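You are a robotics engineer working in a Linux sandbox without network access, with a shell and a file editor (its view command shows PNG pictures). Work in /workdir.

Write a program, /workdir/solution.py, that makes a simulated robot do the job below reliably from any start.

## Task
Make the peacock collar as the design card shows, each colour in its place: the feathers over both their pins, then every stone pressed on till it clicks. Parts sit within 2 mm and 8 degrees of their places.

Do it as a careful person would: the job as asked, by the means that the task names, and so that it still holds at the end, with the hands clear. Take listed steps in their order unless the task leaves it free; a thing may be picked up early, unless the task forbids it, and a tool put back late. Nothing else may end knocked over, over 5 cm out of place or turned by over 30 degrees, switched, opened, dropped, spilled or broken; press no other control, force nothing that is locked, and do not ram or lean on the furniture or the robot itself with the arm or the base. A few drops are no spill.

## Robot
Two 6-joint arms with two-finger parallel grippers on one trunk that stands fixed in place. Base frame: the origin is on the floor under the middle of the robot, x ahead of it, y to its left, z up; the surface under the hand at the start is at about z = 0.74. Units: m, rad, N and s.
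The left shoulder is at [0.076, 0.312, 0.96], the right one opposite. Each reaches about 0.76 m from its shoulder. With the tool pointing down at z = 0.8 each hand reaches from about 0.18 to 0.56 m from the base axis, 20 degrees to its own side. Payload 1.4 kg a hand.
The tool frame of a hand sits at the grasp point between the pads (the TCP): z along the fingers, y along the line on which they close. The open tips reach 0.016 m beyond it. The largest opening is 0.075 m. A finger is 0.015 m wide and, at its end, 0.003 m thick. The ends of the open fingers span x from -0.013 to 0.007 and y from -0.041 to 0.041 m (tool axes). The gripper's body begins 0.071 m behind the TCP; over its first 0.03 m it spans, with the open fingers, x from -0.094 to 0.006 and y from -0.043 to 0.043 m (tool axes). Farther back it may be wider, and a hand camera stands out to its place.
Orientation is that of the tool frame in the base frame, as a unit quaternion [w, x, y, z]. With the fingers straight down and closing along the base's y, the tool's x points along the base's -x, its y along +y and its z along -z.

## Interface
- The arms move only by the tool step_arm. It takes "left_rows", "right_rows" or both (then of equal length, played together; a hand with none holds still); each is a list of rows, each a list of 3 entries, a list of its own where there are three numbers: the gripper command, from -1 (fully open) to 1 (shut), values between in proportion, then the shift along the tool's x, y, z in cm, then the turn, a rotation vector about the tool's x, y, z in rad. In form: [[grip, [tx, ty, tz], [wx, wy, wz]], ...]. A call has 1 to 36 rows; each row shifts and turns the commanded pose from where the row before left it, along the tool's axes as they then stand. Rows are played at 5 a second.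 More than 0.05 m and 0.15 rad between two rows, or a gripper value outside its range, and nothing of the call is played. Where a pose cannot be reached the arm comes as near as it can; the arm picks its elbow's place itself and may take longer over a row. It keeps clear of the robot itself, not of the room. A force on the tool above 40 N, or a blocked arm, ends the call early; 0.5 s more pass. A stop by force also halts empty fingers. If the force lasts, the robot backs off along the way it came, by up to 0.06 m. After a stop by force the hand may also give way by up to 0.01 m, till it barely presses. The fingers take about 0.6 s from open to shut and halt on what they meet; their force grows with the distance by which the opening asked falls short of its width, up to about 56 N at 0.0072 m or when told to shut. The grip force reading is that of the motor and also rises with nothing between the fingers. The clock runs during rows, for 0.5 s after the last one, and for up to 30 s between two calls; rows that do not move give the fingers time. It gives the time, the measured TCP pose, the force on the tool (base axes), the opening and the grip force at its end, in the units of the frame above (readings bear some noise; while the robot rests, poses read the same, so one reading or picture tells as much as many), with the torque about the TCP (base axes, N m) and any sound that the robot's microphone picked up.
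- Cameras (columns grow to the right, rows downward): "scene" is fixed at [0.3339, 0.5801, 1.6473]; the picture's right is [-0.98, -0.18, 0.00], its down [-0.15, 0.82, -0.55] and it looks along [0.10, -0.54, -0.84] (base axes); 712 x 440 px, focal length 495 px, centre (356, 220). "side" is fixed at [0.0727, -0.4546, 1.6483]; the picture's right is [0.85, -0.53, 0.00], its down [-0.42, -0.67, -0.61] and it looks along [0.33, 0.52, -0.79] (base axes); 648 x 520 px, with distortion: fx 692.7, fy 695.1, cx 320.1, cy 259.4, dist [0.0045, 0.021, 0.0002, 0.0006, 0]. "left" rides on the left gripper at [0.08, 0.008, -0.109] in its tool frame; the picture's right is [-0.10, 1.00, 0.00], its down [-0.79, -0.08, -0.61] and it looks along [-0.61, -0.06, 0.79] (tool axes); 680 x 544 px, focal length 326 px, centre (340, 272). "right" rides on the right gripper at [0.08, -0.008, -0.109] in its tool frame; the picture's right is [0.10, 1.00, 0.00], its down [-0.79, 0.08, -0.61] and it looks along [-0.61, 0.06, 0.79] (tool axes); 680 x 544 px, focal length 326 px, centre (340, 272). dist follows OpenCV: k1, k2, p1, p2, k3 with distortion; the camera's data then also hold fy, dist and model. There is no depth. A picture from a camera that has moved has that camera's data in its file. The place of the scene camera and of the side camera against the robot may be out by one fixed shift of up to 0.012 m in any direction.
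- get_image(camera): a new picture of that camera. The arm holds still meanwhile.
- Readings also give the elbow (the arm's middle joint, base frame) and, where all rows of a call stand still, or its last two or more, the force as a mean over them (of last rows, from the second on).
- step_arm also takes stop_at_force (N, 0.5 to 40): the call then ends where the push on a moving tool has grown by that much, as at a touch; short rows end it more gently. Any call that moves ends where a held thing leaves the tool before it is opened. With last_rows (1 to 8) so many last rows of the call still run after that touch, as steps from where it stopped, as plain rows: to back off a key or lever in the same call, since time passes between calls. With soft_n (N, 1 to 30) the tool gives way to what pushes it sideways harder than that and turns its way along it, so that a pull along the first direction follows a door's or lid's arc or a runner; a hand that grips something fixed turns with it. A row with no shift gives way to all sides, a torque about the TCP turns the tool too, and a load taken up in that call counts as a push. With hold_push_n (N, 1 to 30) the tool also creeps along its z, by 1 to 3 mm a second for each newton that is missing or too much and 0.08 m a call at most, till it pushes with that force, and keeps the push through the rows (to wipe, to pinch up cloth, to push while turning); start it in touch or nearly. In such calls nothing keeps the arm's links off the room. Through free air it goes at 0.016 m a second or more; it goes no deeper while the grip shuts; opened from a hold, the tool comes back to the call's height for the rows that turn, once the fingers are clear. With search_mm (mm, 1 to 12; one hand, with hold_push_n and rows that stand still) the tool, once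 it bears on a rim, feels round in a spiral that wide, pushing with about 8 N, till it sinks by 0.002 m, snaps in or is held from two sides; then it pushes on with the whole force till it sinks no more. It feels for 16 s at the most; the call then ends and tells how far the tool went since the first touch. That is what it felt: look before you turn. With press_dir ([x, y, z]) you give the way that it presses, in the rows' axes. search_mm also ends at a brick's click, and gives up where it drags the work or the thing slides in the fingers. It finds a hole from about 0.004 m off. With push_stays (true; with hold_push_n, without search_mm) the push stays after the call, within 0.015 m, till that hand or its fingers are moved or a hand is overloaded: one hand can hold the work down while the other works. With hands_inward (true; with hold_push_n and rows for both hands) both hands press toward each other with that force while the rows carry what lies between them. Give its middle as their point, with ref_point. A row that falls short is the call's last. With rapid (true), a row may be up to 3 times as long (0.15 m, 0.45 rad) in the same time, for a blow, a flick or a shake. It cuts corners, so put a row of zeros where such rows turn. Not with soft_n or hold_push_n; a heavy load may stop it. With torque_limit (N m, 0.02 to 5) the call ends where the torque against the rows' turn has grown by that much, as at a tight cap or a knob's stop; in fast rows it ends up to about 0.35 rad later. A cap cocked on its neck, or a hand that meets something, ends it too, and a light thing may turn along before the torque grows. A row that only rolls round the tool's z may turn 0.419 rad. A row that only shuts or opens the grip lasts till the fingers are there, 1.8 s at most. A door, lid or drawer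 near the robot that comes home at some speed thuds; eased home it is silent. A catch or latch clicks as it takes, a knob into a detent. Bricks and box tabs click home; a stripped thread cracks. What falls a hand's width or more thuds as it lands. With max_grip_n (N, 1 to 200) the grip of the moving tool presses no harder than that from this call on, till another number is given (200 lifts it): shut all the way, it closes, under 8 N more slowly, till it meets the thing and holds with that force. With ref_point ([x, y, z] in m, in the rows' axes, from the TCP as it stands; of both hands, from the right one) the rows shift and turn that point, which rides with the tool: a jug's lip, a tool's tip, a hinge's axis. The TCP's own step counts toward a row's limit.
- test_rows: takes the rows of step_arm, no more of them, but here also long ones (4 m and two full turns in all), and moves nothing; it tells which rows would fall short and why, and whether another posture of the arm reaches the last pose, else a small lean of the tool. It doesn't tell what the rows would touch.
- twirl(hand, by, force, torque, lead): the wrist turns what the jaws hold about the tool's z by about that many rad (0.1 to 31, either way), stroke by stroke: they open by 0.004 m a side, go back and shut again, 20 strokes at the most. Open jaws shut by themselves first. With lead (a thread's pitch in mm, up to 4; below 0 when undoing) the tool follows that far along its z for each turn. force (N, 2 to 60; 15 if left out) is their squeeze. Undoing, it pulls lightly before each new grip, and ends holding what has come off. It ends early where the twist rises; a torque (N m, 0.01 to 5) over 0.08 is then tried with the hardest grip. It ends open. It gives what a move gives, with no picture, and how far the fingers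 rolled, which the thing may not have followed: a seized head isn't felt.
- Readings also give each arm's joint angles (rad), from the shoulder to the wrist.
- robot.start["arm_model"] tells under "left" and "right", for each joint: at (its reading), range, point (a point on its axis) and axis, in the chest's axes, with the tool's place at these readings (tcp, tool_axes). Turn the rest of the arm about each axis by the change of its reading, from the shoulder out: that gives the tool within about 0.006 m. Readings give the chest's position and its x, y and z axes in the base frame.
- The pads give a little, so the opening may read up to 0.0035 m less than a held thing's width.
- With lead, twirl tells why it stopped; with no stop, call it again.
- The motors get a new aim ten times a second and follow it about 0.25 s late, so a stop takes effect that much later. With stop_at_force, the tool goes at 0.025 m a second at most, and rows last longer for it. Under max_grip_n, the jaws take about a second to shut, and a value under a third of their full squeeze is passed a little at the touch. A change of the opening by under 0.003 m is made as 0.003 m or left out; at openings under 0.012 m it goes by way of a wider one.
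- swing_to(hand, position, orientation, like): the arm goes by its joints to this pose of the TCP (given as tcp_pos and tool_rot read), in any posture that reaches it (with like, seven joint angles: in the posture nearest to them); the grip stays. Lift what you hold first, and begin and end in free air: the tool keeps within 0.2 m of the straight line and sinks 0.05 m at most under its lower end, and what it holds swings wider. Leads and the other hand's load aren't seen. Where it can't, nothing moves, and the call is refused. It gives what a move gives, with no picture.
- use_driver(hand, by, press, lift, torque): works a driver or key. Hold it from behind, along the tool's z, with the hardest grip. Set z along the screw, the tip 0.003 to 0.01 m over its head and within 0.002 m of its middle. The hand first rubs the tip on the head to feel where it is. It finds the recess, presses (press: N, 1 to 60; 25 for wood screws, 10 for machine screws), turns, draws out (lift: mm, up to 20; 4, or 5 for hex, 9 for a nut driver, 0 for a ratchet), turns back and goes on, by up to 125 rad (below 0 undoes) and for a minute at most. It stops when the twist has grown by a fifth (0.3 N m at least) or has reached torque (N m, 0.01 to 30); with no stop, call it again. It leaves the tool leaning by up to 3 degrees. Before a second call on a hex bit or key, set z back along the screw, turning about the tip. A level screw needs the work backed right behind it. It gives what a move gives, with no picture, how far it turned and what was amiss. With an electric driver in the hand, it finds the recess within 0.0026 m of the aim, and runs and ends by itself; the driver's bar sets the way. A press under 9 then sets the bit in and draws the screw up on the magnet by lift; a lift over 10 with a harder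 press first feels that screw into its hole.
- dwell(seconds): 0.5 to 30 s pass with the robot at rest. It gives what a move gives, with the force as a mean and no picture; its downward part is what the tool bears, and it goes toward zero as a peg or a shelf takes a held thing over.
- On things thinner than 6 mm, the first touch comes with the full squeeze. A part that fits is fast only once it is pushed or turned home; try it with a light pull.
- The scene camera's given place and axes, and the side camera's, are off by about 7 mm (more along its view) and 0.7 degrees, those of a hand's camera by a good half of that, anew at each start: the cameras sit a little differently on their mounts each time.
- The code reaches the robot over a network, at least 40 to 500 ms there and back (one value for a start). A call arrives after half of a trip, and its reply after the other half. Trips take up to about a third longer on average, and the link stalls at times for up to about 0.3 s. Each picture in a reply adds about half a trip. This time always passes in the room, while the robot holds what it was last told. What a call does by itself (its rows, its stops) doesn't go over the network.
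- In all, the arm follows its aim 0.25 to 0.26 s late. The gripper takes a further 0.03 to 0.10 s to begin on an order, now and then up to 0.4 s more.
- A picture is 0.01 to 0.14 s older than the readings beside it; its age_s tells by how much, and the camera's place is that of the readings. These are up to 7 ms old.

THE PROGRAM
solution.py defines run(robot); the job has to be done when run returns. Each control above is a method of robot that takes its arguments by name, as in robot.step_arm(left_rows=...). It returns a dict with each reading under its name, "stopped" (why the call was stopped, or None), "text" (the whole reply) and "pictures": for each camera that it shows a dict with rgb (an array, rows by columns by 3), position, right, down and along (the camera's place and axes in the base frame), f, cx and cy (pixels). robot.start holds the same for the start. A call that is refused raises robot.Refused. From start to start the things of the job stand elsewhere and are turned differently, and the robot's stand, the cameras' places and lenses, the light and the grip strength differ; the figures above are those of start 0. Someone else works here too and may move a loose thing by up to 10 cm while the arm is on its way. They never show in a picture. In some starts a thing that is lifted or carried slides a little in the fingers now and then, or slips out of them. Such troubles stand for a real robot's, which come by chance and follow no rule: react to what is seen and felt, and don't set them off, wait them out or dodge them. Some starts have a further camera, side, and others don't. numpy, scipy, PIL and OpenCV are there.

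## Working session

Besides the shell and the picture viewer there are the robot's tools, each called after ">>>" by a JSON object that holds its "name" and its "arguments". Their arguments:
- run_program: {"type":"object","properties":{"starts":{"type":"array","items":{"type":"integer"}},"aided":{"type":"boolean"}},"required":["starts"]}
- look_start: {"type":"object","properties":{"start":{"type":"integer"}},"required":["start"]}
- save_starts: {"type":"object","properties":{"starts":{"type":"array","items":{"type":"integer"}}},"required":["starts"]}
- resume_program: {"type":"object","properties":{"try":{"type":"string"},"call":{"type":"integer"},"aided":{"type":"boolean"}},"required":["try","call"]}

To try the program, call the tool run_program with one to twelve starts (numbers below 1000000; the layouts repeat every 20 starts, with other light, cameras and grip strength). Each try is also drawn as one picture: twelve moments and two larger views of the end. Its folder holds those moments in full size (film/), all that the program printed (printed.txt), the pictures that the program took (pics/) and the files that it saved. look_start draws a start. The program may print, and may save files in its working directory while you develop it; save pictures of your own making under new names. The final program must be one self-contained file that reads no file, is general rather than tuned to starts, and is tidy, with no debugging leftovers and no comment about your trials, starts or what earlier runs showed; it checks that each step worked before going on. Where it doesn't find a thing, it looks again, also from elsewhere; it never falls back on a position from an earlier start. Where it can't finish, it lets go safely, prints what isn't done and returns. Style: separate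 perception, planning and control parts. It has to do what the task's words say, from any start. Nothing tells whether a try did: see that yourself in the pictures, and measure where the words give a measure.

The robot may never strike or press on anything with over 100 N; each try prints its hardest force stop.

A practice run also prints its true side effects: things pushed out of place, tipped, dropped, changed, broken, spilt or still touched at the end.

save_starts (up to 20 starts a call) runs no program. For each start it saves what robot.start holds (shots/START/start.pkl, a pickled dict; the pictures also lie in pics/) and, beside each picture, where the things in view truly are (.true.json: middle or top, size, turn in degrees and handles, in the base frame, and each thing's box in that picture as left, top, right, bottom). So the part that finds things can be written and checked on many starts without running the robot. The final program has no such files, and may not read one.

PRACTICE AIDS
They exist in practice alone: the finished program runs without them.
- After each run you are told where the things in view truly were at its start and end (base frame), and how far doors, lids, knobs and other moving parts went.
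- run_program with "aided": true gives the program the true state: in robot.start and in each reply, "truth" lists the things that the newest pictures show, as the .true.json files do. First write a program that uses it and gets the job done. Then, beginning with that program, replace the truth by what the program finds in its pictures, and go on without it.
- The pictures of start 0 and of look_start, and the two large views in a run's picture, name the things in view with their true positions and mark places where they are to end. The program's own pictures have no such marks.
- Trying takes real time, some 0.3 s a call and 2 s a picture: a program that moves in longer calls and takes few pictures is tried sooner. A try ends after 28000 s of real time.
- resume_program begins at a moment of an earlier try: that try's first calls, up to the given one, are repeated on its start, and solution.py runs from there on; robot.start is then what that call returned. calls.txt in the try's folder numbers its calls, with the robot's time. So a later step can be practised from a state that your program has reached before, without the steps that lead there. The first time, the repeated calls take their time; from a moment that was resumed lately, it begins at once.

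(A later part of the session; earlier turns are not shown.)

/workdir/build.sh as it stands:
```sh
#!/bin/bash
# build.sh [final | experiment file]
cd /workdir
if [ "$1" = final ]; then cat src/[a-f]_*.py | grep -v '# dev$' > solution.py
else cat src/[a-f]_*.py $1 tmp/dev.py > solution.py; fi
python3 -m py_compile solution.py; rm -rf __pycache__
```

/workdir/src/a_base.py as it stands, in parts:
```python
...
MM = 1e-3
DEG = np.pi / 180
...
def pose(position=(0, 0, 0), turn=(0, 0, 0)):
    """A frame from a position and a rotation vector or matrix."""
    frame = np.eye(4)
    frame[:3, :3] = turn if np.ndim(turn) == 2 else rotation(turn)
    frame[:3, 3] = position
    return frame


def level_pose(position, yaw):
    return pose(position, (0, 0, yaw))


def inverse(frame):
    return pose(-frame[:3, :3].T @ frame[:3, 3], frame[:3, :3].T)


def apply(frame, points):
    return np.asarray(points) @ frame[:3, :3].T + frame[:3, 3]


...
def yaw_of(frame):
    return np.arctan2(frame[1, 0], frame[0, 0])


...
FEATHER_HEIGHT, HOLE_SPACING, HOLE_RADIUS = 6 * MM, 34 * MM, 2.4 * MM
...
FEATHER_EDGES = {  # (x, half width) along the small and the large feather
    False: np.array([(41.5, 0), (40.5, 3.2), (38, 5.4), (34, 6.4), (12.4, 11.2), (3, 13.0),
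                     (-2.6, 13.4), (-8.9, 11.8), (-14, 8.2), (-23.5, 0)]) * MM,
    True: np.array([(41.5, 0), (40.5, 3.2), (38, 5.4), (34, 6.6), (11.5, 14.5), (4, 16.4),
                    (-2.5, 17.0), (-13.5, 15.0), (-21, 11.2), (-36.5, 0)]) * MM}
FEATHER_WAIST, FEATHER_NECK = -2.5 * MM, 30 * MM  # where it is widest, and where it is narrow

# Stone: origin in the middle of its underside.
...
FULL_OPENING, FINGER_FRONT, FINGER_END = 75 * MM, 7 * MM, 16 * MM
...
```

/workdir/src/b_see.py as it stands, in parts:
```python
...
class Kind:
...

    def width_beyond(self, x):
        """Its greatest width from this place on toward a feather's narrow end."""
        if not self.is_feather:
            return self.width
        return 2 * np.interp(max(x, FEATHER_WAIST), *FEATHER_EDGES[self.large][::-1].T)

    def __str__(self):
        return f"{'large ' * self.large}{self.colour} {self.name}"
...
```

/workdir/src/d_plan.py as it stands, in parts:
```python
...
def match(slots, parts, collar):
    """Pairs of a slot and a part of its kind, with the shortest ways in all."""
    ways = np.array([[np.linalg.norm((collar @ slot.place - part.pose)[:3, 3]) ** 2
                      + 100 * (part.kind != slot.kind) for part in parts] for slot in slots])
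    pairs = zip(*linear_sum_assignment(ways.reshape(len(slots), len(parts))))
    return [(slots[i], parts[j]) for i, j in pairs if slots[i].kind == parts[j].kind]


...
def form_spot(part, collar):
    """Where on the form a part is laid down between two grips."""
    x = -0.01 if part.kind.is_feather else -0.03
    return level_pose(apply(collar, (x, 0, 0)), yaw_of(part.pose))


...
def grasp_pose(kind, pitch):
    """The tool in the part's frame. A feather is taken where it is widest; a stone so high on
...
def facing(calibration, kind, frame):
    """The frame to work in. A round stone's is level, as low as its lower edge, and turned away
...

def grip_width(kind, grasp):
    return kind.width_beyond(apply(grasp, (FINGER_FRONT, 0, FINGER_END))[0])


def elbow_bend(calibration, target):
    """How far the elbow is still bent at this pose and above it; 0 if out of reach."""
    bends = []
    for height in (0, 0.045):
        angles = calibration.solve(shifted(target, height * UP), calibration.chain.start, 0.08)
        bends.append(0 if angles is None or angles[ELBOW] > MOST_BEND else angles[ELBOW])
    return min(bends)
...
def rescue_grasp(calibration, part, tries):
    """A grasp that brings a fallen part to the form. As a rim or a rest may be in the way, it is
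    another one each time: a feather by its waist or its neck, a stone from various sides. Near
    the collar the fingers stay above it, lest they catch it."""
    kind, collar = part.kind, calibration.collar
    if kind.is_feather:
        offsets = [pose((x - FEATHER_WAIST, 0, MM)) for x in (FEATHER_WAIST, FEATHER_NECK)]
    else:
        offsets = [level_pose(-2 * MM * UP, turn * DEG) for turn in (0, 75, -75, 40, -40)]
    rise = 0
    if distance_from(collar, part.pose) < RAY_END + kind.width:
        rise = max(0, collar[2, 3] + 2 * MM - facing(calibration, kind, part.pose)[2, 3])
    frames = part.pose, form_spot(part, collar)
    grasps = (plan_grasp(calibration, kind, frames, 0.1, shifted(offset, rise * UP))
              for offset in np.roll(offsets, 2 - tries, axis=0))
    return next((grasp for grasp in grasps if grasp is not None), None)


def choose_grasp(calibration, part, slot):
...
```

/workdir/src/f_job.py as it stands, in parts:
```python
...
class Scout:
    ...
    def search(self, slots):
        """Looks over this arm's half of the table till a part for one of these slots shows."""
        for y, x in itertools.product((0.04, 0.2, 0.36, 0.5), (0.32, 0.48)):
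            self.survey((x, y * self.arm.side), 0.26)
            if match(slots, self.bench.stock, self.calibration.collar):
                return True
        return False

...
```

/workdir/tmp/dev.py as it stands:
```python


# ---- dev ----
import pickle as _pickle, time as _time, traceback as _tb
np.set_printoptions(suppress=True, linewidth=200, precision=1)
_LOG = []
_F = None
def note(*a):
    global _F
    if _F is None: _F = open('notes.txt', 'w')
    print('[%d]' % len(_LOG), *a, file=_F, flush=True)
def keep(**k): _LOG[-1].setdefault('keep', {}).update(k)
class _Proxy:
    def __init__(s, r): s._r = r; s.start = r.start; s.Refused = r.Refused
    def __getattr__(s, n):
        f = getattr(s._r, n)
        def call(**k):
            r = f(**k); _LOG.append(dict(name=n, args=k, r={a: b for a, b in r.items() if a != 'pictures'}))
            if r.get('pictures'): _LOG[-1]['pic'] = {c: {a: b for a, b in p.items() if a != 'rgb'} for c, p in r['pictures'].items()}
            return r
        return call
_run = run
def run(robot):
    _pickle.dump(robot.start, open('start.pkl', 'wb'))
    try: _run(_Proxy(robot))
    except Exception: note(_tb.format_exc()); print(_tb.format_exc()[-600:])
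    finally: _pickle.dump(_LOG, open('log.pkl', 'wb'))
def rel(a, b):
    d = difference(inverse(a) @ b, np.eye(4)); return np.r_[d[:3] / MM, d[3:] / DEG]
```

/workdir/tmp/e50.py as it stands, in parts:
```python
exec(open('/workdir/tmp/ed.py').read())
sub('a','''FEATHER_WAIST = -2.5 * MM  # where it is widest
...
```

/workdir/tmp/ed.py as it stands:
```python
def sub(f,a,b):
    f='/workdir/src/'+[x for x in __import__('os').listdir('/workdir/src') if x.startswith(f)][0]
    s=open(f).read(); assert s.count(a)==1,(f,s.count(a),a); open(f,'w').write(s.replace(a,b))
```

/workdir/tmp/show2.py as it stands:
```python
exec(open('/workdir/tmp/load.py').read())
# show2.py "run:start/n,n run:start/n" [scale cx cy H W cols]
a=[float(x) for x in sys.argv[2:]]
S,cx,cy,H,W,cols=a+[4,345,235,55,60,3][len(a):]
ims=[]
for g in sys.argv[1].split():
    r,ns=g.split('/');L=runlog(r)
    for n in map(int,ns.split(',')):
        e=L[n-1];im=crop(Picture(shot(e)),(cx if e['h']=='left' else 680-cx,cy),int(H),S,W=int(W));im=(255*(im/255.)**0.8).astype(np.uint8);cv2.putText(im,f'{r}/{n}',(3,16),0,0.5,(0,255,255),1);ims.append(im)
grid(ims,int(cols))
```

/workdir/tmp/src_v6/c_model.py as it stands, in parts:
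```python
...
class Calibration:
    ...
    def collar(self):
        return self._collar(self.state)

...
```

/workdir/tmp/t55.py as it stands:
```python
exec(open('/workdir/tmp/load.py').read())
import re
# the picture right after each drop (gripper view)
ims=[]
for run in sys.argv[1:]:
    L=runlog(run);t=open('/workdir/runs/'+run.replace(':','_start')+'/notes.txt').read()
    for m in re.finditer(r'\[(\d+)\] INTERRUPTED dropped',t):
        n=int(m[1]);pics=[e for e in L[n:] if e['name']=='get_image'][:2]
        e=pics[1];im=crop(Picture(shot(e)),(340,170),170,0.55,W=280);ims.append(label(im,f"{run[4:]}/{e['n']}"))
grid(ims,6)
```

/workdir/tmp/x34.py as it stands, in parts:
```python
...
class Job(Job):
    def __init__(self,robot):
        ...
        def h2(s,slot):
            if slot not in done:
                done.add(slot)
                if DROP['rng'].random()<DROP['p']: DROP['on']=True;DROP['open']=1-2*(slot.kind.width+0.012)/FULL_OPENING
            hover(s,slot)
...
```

```bash
cd /workdir && cat > tmp/t60.py <<'EOF'
import re,sys,glob
# per slot: drop, tries and results
for run in sys.argv[1:]:
  for d in sorted(glob.glob(f'/workdir/runs/{run.replace(":","_start")}*')):
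    t=open(d+'/notes.txt').read().split('\n');cur=None;S={}
    for l in t:
        m=re.match(r'\[(\d+)\] == (\w+) (.*) try (\d+) from (.*)',l)
        if m:
            cur=S.setdefault(m[3],[]);cur.append(f"\n   t{m[4]}@{m[1]} {m[2][0]}");kind=m[3].split(' on ')[0];seen=False;continue
        if cur is None: continue
        if 'INTERRUPTED' in l: cur.append('!'+l.split('INTERRUPTED')[1][:22].strip())
        elif 'ASTRAY' in l and kind in l and not seen: cur.append(re.sub(r'\s+',' ',l.split(kind)[1].replace('ASTRAY','')));seen=True
        elif 'before grip' in l: cur.append('miss'+re.sub(r'\s+',' ',re.search(r'\d+ (\[.*?\])',l.split('before grip')[1])[1]))
        elif 'part gone' in l: cur.append('gone')
        elif 'excess' in l: cur.append('ex%.1f'%float(l.split('excess')[1]))
        elif '-> True' in l: cur.append('OK')
        elif 'GIVEUP' in l: print('  ',l)
    print(d.split('/')[-1])
    for k,v in S.items():
        s=' '.join(v)
        if 't2@' not in s and s.endswith('OK'): continue
        n=s.count('\n')
        if s.endswith('OK') and n<=3: print('  ok',k,n);continue
        L=s.split('\n');print('  ',k,'\n'.join([L[0]]+[x[:170] for x in L[1:6]]),'' if len(L)<7 else '\n   ... '+L[-1][:120])
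EOF
python3 tmp/t60.py 028
```

```text
   [406] GIVEUP no green feather is to be found within reach
028_start1
  ok teal feather on ray 3 3
   green feather on ray 2 
   t1@90 l miss[-0.3 0.1 -0.3] ex-1.2 !dropped at row 6 of 1 
  ok purple feather on ray 1 2
  ok large blue feather on ray 5 3
  ok green feather on ray 6 3
   teal feather on ray 7 
   t1@247 r miss[0.6 0.8 0. ] ex-1.2 !dropped at row 5 of 1  1.0 92 [ 475.8 -155.9 750. 20. -3.5 21.7]  
   t2@264 r  1.0 92 [ 475.1 -155.3 749.5 19.9 -3.3 21.8]  miss[0.5 0.2 4.2] ex-26.8 
   t3@290 r  1.0 92 [ 494.8 -161.9 743.6 -19.9 -3.8 -15.4]  miss[0.9 1. 0.1] ex-0.7 
   t4@301 r miss[-0.2 1.6 2.9] miss[ 0.5 -0.4 0.6] ex-1.2 OK 
  ok green feather on ray 8 3
  ok purple feather on ray 9 2
   [381] GIVEUP no large blue feather is to be found within reach
028_start10
   green feather on ray 4 
   t1@28 l miss[-0.2 0.5 0.6] ex-1.2 !dropped at row 4 of 1  1.0 92 [361.9 119.1 754.5 0. 0. -15.3]  
   t2@45 l  1.0 92 [361.3 117.6 754.6 -0.2 0.1 -15.4]  miss[ 0.7 -0.1 0.1] ex-26.8 
   t3@71 l  1.0 92 [362.9 108.1 753.6 -0. 0.2 5.5]  miss[ 0.2 -0.1 -0.4] ex-15.8 
   t4@122 l  1.0 92 [356.9 108. 754.6 0.1 0.2 4.4]  miss[ 0.2 0.9 -0.8] ex-1.2 
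   t5@133 l miss[ 0.5 -1.1 1.1] ex-1.2 !a pose is out of reac  
   ...    t6@152 l miss[0.9 0.4 1.5] miss[-0.2 -0.2 1. ] ex-1.2 OK
  ok teal feather on ray 3 3
  ok green feather on ray 2 2
   large blue feather on ray 5 
   t1@199 r miss[-1.6 -0. -0.5] ex-1.5 !dropped at row 3 of 1 
  ok green feather on ray 6 2
   teal feather on ray 7 
   t1@247 r miss[0.3 0. 0.6] ex-1.2 !dropped at row 1 of 1 
   green feather on ray 8 
   t1@264 r miss[ 0.3 -0.4 1.1] ex-1.2 !dropped at row 5 of 1  1.0 92 [ 437. -293.3 755.7 34.4 -6.5 -43.8]  
   t2@281 r  1.0 89 [ 437.2 -292.2 755.3 34.7 -6.3 -43.7]  miss[-1.9 2. 3. ] ex-1.4 
   t3@294 r 
   purple feather on ray 9 
   t1@297 r miss[-1.8 0.4 0.6] ex-1.2 !dropped at row 6 of 2  1.0 92 [ 441.5 -231.5 754.8 -8.9 -14.6 51.3]  
   t2@316 r  1.0 92 [ 443.7 -233.4 752.3 -10.2 -16.2 52. ]  miss[ 3.1 -2. 6.7] miss[ 3.1 -2.4 6.6] 
   t3@323 r  0.98 90 [ 444.8 -235.3 752.8 -9.3 -16.7 47.1]  miss[-0.3 0.3 0.4] ex-1.6 
   t4@334 r miss[0.6 0.6 1.1] ex-1.2 OK 
   [280] GIVEUP the teal feather on ray 7 does not go on
   [411] GIVEUP no green feather is to be found within reach
028_start11
  ok green feather on ray 4 2
  ok teal feather on ray 3 3
   green feather on ray 2 
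   t1@87 l miss[-1.2 -0.1 0.2] ex-1.2 !dropped at row 4 of 1  1.0 92 [477.8 193.4 750.2 -14.6 -1.6 -12.7]  
   t2@104 l  1.0 92 [478.1 192.8 749.7 -14.8 -1.7 -12.7]  miss[-0.2 -0.4 2.3] ex-1.2 
  ok green feather on ray 6 3
   teal feather on ray 7 
   t1@200 r miss[ 0.5 -1.2 1. ] ex-1.2 !dropped at row 5 of 1  1.0 92 [ 436.8 -178.4 740.5 0.1 0.4 -14.1]  
   t2@217 r  1.0 92 [ 436.1 -179.2 738.8 -0.4 0. -14. ]  miss[ 0.1 -0.8 15.5] miss[-2.9 -3.7 13.6] 
   t3@224 r  1.0 92 [ 436.3 -179.9 738.2 -0.2 0.2 -14. ]  miss[ 0.7 -1.2 8. ] miss[1.7 0.4 7.9] 
   t4@231 r  1.0 92 [ 436.1 -179.7 738.8 -0.4 0.2 -13.9]  miss[ 1. -1.6 13.6] miss[-0.9 -0.9 13.4] 
   t5@238 r  1.0 92 [ 436.2 -179.6 738.2 -0.2 0.3 -14. ]  miss[1.4 0.5 8.1] miss[0.8 0.4 8. ]  
   ...    t10@273 r  1.0 92 [ 436.4 -179.8 738.5 -0.4 0.1 -14. ]  miss[ 0.2 -3. 13.8] miss[ 1.9 -0.4 13.7]
  ok green feather on ray 8 2
   purple feather on ray 9 
   t1@321 r miss[-0.5 -2.5 3.7] miss[-1. -1.1 4.2] miss[ 1. -1.9 3.9] miss[-1.2 -1.4 4. ] miss[-0.5 -1.6 3.9] miss[ 0.4 -0.9 4. ] 
   t2@336 r  1.0 92 [ 490.7 -259.3 751.2 -19.9 -0.8 31.4]  miss[-0.1 -0.1 2. ] ex-1.2 
   t3@347 r miss[ 0.5 -0. 1. ] ex-1.2 !dropped at row 4 of 1 
   t4@364 r miss[-1.4 0.1 1.2] ex-1.2 OK 
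   [159] GIVEUP the purple feather on ray 1 does not go on
   [337] GIVEUP no green feather is to be found within reach
028_start2
   green feather on ray 4 
   t1@28 l miss[1.5 0.7 2.8] miss[ 0.6 -0. 1.1] ex-1.2 !dropped at row 3 of 1  1.0 92 [542.2 157.4 743.2 6.7 -12. 128.3]  
   purple feather on ray 1 
   t1@79 l miss[-0.3 -0.3 0.2] ex-1.2 !dropped at row 4 of 2  1.0 92 [524.1 276.1 748.4 0.2 -0.1 -8.1]  
   t2@96 l  1.0 92 [522.7 276.8 746.5 0.3 0.1 -8.1]  miss[1.2 1.2 6. ] miss[0.2 0.8 5.7] 
   t3@103 l  1.0 92 [522.9 277.1 746.6 0.3 0.3 -8.1]  miss[0.9 0.4 6.7] miss[1.3 0.8 6.7] 
   t4@110 l  1.0 92 [522.8 277.8 746.6 0.4 0.2 -8. ]  miss[-0.6 0.5 5.5] miss[ 0.7 -0.1 5.8] 
   t5@117 l  1.0 92 [523.2 277.1 746.3 0.3 0.2 -8.1]  miss[ 1.8 -0.1 6.7] miss[ 1.1 -0.2 6.7]  
   ...    t10@152 l  1.0 92 [523. 277.2 746.8 0.3 0.1 -8. ]  miss[ 0.8 -0.2 5.9] miss[ 0.7 -0.4 5.8]
  ok green feather on ray 6 3
   teal feather on ray 7 
   t1@220 r miss[-0.6 1. 0.3] ex-1.2 !dropped at row 3 of 1 
  ok green feather on ray 8 3
   purple feather on ray 9 
   t1@279 r miss[ 1.3 -0.6 0.4] ex-1.2 !dropped at row 4 of 2  1.0 92 [ 507.5 -248.8 748.9 -0.3 0.2 15.8]  
   t2@296 r  1.0 92 [ 505.6 -250. 747.4 -0. 0.1 15.7]  miss[ 0.2 -0.8 6.7] miss[ 0.1 -0.8 6.6] 
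   t3@303 r  1.0 92 [ 507. -249.9 748.4 -0.1 -0. 15.6]  miss[ 0.5 -1.2 0.7] ex-1.2 
   t4@314 r miss[-0.2 -0.4 1.4] miss[0.9 1.1 1.7] miss[-0.7 0.7 1. ] ex-1.2 OK 
   [108] GIVEUP the green feather on ray 4 does not go on
   [440] GIVEUP no purple feather is to be found within reach
028_start64
   green feather on ray 4 
   t1@28 l miss[1. 0.7 0.6] ex-1.1 !dropped at row 4 of 1  1.0 92 [411.2 94.4 744.6 19.3 2.3 -12.1]  
   t2@45 l  1.0 92 [410.5 94.3 743.9 19.5 2. -12.2]  miss[-0.6 6.9 15.6] miss[-0.4 5.5 16.6] 
   t3@52 l  1.0 92 [410.9 94.2 743.7 19.5 2.3 -12.2]  miss[-0.5 4.9 17. ] miss[-1.7 6.7 14.2] 
   t4@59 l  1.0 92 [410.7 94.4 743.2 19.5 2.1 -12.2]  miss[-2.2 6.7 13.1] miss[-2.5 6.1 13.7] 
   t5@66 l  1.0 92 [411.6 94.2 743.9 19.4 2.2 -12.1]  miss[ 0. 6.2 17.1] miss[-1.4 6. 17.1]  
   ...    t10@101 l  1.0 92 [411.1 93.7 743.8 19.4 2. -12.2]  miss[-0.8 5.8 14.8] miss[-0.8 4.9 15.3]
   green feather on ray 2 
   t1@124 l  0.99 91 [411.9 93.6 743.3 19.4 2.1 -12.2]  miss[0.2 0.2 1.6] miss[-1.2 0.8 -0. ] ex-1.1 !dropped at row 3 of 1 
   t2@143 l  1.0 92 [433.1 158.6 747.4 -0. 0.1 -5.8]  miss[ 1.2 -0.4 5.3] miss[-0.2 -0.6 5.1] 
   t3@150 l  1.0 92 [412.4 93.1 743.1 19.3 2.1 -12.1]  miss[-0.1 0. -0.1] ex-0.2 
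   t4@161 l miss[0.3 0.6 0.9] ex-1.1 OK 
  ok purple feather on ray 1 3
  ok large blue feather on ray 5 2
   green feather on ray 6 
   t1@259 r miss[ 0.4 -0.7 0.6] ex-1.1 !dropped at row 2 of 1  1.0 92 [ 444.4 -362.6 747.7 -0.1 0.1 -0. ]  
   t2@276 r  1.0 92 [ 443.9 -363. 747.8 -0.1 0.4 -0.1]  miss[ 0.8 -3.5 5.4] miss[ 1. -3.5 5.2] 
   t3@283 r  1.0 92 [ 444.4 -363.3 747.9 -0.1 0.2 -0. ]  miss[ 0.9 -0.9 1.7] ex-1.2 
   t4@294 r miss[0.3 0.7 1. ] ex-1.1 OK 
   teal feather on ray 7 
   t1@308 r miss[1.2 0. 0.2] ex-1.1 !dropped at row 2 of 1  1.0 92 [ 455.5 -231.8 740.5 -0. 0.4 0.5]  
   t2@325 r  1.0 92 [ 455.4 -231.6 739.4 -0.1 0.3 0.4]  miss[ 0.7 -0.3 13.6] miss[-0.3 -0.8 13.5] 
   t3@332 r  1.0 92 [ 455.6 -231.5 739.2 -0.1 0.2 0.4]  miss[ 0.6 -1.2 1.3] ex-1.1 
   t4@345 r  0.99 91 [ 421.8 -142.9 761.2 10.1 8.4 6.2]  
   t5@348 r  1.0 92 [ 420.1 -142. 762.4 10.2 8.7 6. ]  miss[-0. -0. 0.8] ex-0.8  
   ...    t6@359 r miss[-0.7 -0.2 1. ] ex-1.1 OK
  ok green feather on ray 8 2
   purple feather on ray 9 
   t1@404 r 
   [350] GIVEUP the large blue feather on ray 5 does not go on
   [383] GIVEUP no purple feather is to be found within reach
028_start9
  ok green feather on ray 4 3
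   purple feather on ray 1 
   t1@73 l miss[0.4 2.6 0.6] ex-1.3 !dropped at row 2 of 2 
   large blue feather on ray 5 
   t1@91 r miss[-2.1 -0.9 -1. ] ex-1.3 !dropped at row 2 of 1  0.99 91 [ 314. -257.8 748.3 0. 0.3 1.6]  
   t2@108 r 
   t3@282 r  0.99 91 [ 314.2 -257.6 749. 0.1 0.2 1.6]  
   t4@291 r  1.0 92 [ 313.2 -257.2 749.2 -0.2 0.1 1.8]  miss[-0.9 -0.6 6.7] miss[-1.1 -0.2 6.7] 
   t5@298 r  1.0 92 [ 314.3 -257.8 749.3 -0. 0.1 1.7]   
   ...    t10@341 r  1.0 92 [ 314.5 -257.8 749.9 -0. 0.1 1.6] 
   teal feather on ray 7 
   t1@125 r miss[0.3 0.3 0.5] ex-1.3 !dropped at row 4 of 1 
   green feather on ray 8 
   t1@142 r miss[-0.2 0.2 -1.4] miss[ 0.7 -0.1 0.5] ex-1.3 !dropped at row 6 of 1  0.98 90 [ 424.8 -298. 749.5 -0. 0.1 15.1]  
   t2@161 r  1.0 92 [ 423.4 -298.3 748. -0.1 0.3 15.2]  miss[-0.9 0.2 2.2] ex-1.3 
   purple feather on ray 9 
   t1@199 r miss[-0.7 -0.6 -0.7] ex-1.3 !dropped at row 2 of 1  1.0 92 [ 447.5 -300.8 749.6 -0.1 -0.1 17.6]  
   t2@216 r  1.0 92 [ 447.5 -300.7 749.9 -0.1 0.1 17.6]  miss[ 1.2 -1.2 6.1] miss[1.1 0.2 6.2] 
   t3@223 r  1.0 92 [ 447.8 -300.7 749.6 -0.2 -0. 17.6]  miss[ 0.7 -0.2 5.5] miss[-0.6 0.3 5.4] 
   t4@230 r  1.0 92 [ 446.9 -300.2 749.2 -0.1 0.1 17.7]  miss[0.7 0.7 6.4] miss[1.2 0.3 6.4] 
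   t5@237 r  1.0 92 [ 447.8 -300.6 749.7 -0.1 -0. 17.7]  miss[-0.1 0. 6. ] miss[ 0.6 -0.7 5.8]  
   ...    t8@262 r miss[-0.5 -0.7 0.7] ex-1.3 OK
```

```bash
cd /workdir && python3 tmp/t55.py 028:64 028:1 028:2 028:9 028:10 028:11
```

```text
(no output)
```

View /workdir/tmp/a.png

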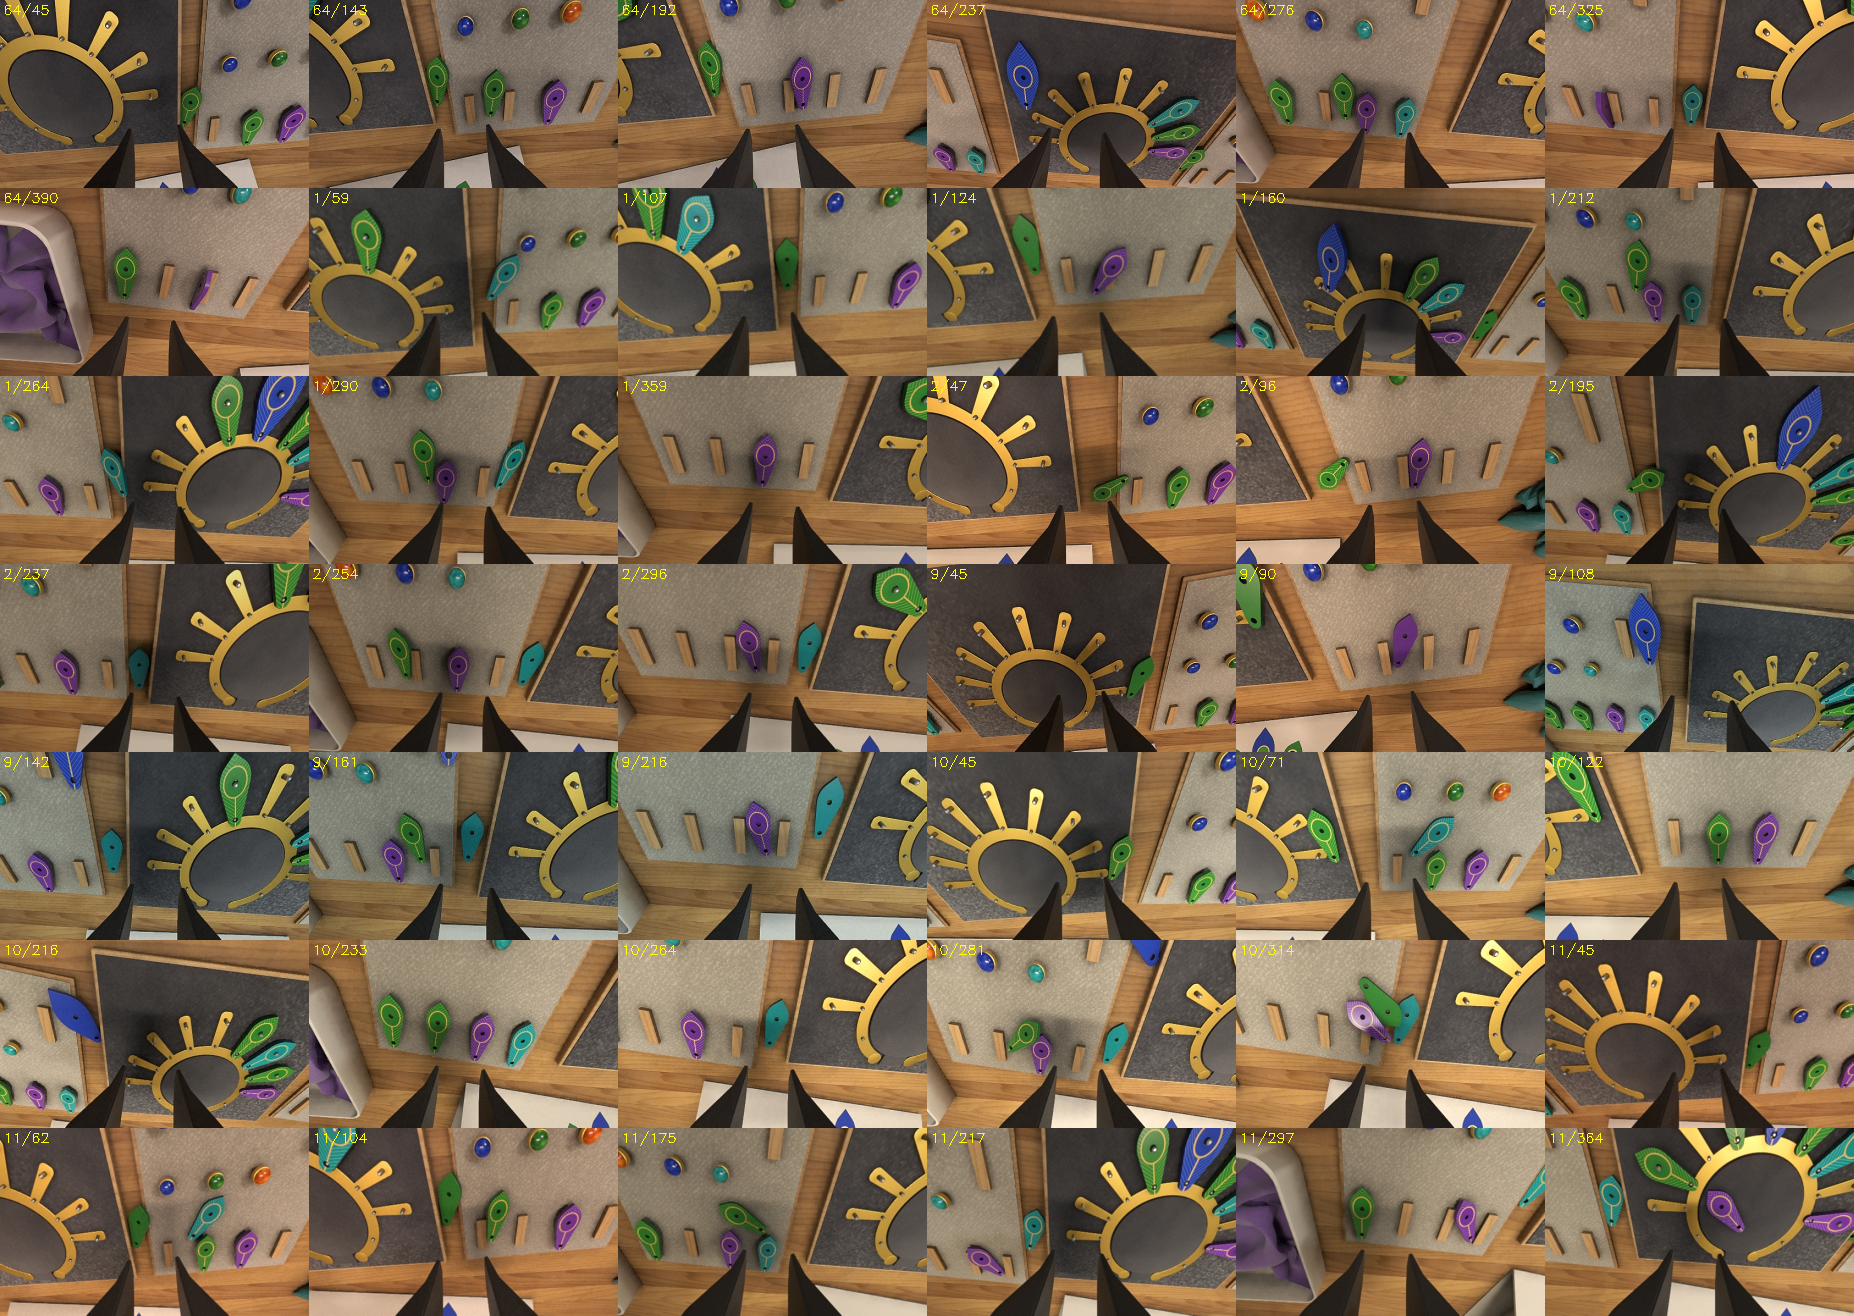

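```bash
cd /workdir && python3 tmp/show2.py "028:2/98,105 028:9/218,225,293 028:11/219,226 028:64/47,54" 1.5 340 235 90 150 4
```

```text
(no output)
```

View /workdir/tmp/a.png

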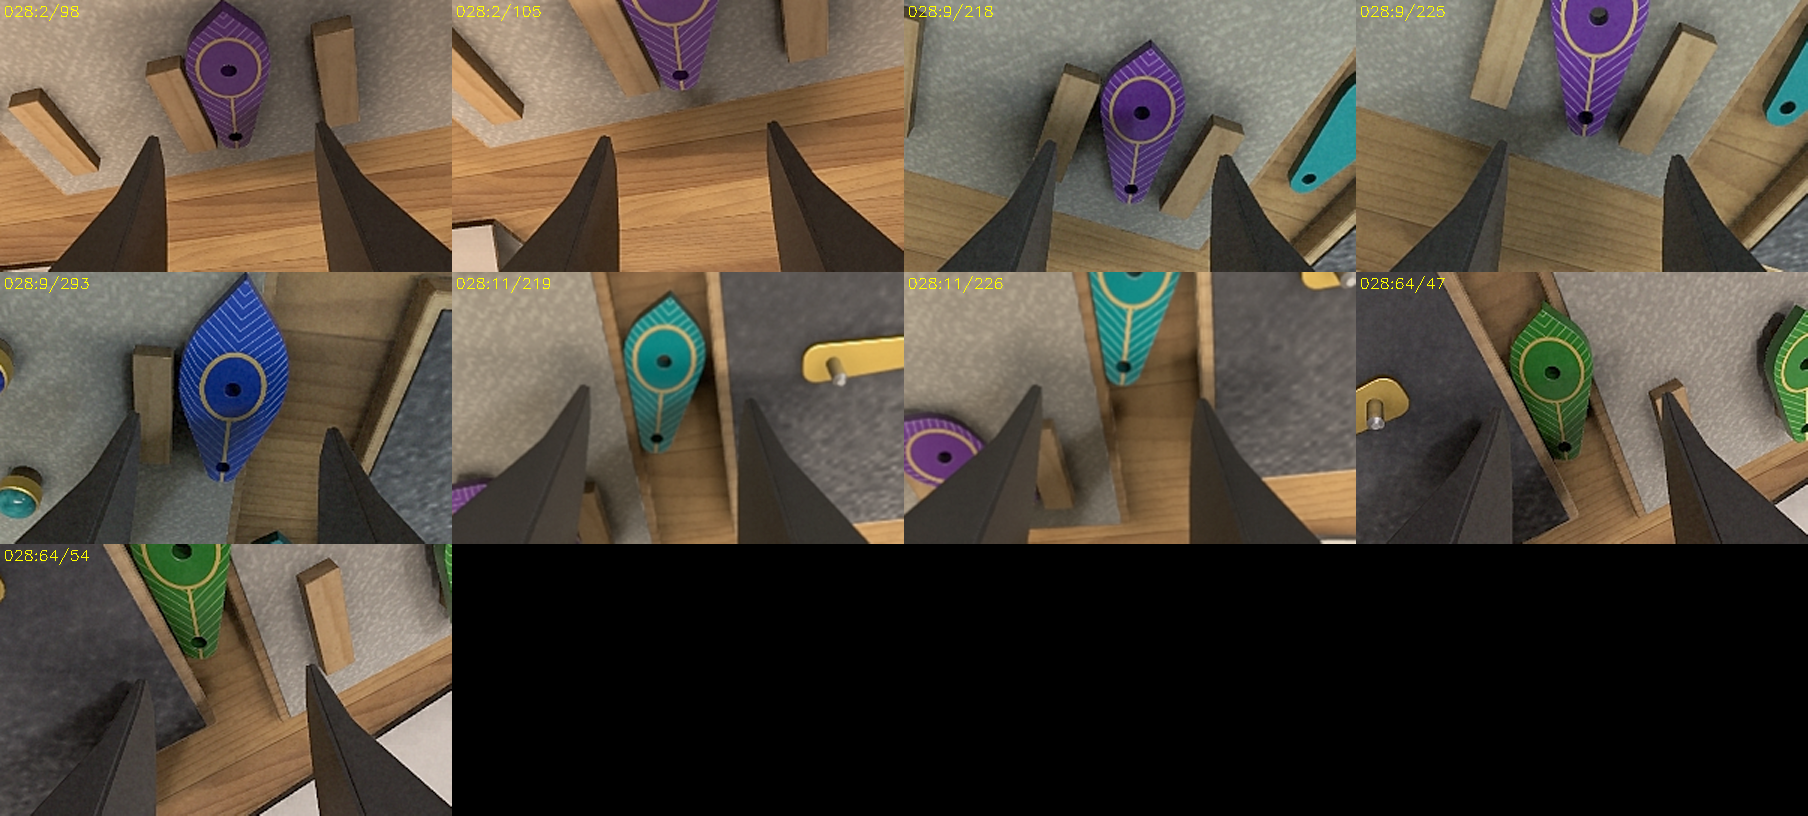

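```bash
cd /workdir && cat > tmp/e51.py <<'EOF'
exec(open('/workdir/tmp/ed.py').read())
sub('a','''FEATHER_WAIST, FEATHER_NECK = -2.5 * MM, 30 * MM  # where it is widest, and where it is narrow
''','''FEATHER_WAIST, FEATHER_MIDDLE, FEATHER_NECK = np.array([-2.5, 9, 30]) * MM
''')
sub('b','''    def width_beyond(self, x):
        """Its greatest width from this place on toward a feather's narrow end."""
        if not self.is_feather:
            return self.width
        return 2 * np.interp(max(x, FEATHER_WAIST), *FEATHER_EDGES[self.large][::-1].T)

''','')
sub('d','''def grip_width(kind, grasp):
    return kind.width_beyond(apply(grasp, (FINGER_FRONT, 0, FINGER_END))[0])
''','''def grip_width(kind, grasp):
    """How wide a part is where the fingers of this grasp meet it."""
    if not kind.is_feather:
        return kind.width
    corners = np.insert(FEATHER_EDGES[kind.large], 2, FEATHER_HEIGHT / 2, axis=1)
    edge = np.linspace(corners[:-1], corners[1:], 30).reshape(-1, 3)
    x, y, _ = apply(inverse(grasp), np.r_[edge, edge * (1, -1, 1)]).T
    between = y[abs(x) < FINGER_FRONT]
    return np.ptp(between) if len(between) else 0
''')
sub('d','''    """Where on the form a part is laid down between two grips."""
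    x = -0.01 if part.kind.is_feather else -0.03
    return level_pose(apply(collar, (x, 0, 0)), yaw_of(part.pose))
''','''    """Where on the form a part is laid down between two grips, turned toward straight ahead."""
    x, yaw = -0.01 if part.kind.is_feather else -0.03, yaw_of(part.pose)
    return level_pose(apply(collar, (x, 0, 0)), yaw - np.clip(yaw, -70 * DEG, 70 * DEG))
''')
sub('d','''    another one each time: a feather by its waist or its neck, a stone from various sides. Near
    the collar the fingers stay above it, lest they catch it."""''','''    another one each time: a feather by its waist, its ends or its neck, a stone from various
    sides. Near the collar the fingers stay higher, lest they catch it."""''')
sub('d','''        offsets = [pose((x - FEATHER_WAIST, 0, MM)) for x in (FEATHER_WAIST, FEATHER_NECK)]
''','''        grips = (0, 0), (FEATHER_MIDDLE, 90), (FEATHER_MIDDLE, -90), (FEATHER_NECK, 0)
        offsets = [level_pose((x, 0, MM), turn * DEG) for x, turn in grips]
''')
sub('d','''        rise = max(0, collar[2, 3] + 2 * MM - facing(calibration, kind, part.pose)[2, 3])
''','''        rise = np.clip(collar[2, 3] + MM - part.pose[2, 3], 0, 2.5 * MM)
''')
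sub('d','''    return next((grasp for grasp in grasps if grasp is not None), None)
''','''    return next((grasp for grasp in grasps
                 if grasp is not None and grip_width(kind, grasp) < FULL_OPENING), None)
''')
sub('a','''FEATHER_WAIST, FEATHER_MIDDLE, FEATHER_NECK = np.array([-2.5, 9, 30]) * MM
''','''FEATHER_WAIST, FEATHER_MIDDLE, FEATHER_NECK = -2.5 * MM, 9 * MM, 32 * MM  # places along it
''')
EOF
python3 tmp/e51.py && cat > tmp/t61.py <<'EOF'
exec(open('/workdir/tmp/load.py').read())
for large in (0,1):
  k=Kind('feather','green',bool(large))
  for p in (0.1,0.4,0.7,-0.2):
    print(large,p,[round(1e3*grip_width(k,level_pose((x,0,MM),t*DEG)@grasp_pose(k,p)),1) for x,t in ((0,0),(-.004,0),(.004,0),(.009,90),(.009,-90),(.032,0))])
EOF
python3 tmp/t61.py; grep -n "arm.opening = grip_width" -B4 -A3 src/f_job.py
```

```text
0 0.1 [np.float64(26.8), np.float64(26.8), np.float64(26.8), np.float64(65.0), np.float64(65.0), np.float64(16.8)]
0 0.4 [np.float64(26.8), np.float64(26.8), np.float64(26.7), np.float64(65.0), np.float64(65.0), np.float64(16.1)]
0 0.7 [np.float64(26.8), np.float64(26.8), np.float64(26.5), np.float64(65.0), np.float64(65.0), np.float64(15.4)]
0 -0.2 [np.float64(26.8), np.float64(26.8), np.float64(26.8), np.float64(65.0), np.float64(65.0), np.float64(17.4)]
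1 0.1 [np.float64(34.0), np.float64(34.0), np.float64(34.0), np.float64(78.0), np.float64(78.0), np.float64(19.2)]
1 0.4 [np.float64(34.0), np.float64(34.0), np.float64(33.8), np.float64(78.0), np.float64(78.0), np.float64(18.1)]
1 0.7 [np.float64(34.0), np.float64(34.0), np.float64(33.6), np.float64(78.0), np.float64(78.0), np.float64(17.6)]
1 -0.2 [np.float64(34.0), np.float64(34.0), np.float64(34.0), np.float64(78.0), np.float64(78.0), np.float64(20.3)]
231-        arm.opening = kind.width + 18 * MM
232-        part = self.approach(part, choose_grasp(self.calibration, part, slot))
233-        grasp = choose_grasp(self.calibration, part, slot) if part else None
234-        if grasp is not None and part.astray:  # there may be little room beside it
235:            arm.opening = grip_width(kind, grasp) + (10, 6, 6)[(slot.tries - 2) % 3] * MM
236-        if grasp is None or not self.straddle(part, grasp):
237-            arm.lift(0.03)
238-            return False
```

```bash
cd /workdir && sed -i 's/slot.kind.width+0.012/slot.kind.width+0.005/' tmp/x34.py && ./build.sh tmp/x34.py
```

```text
(no output)
```

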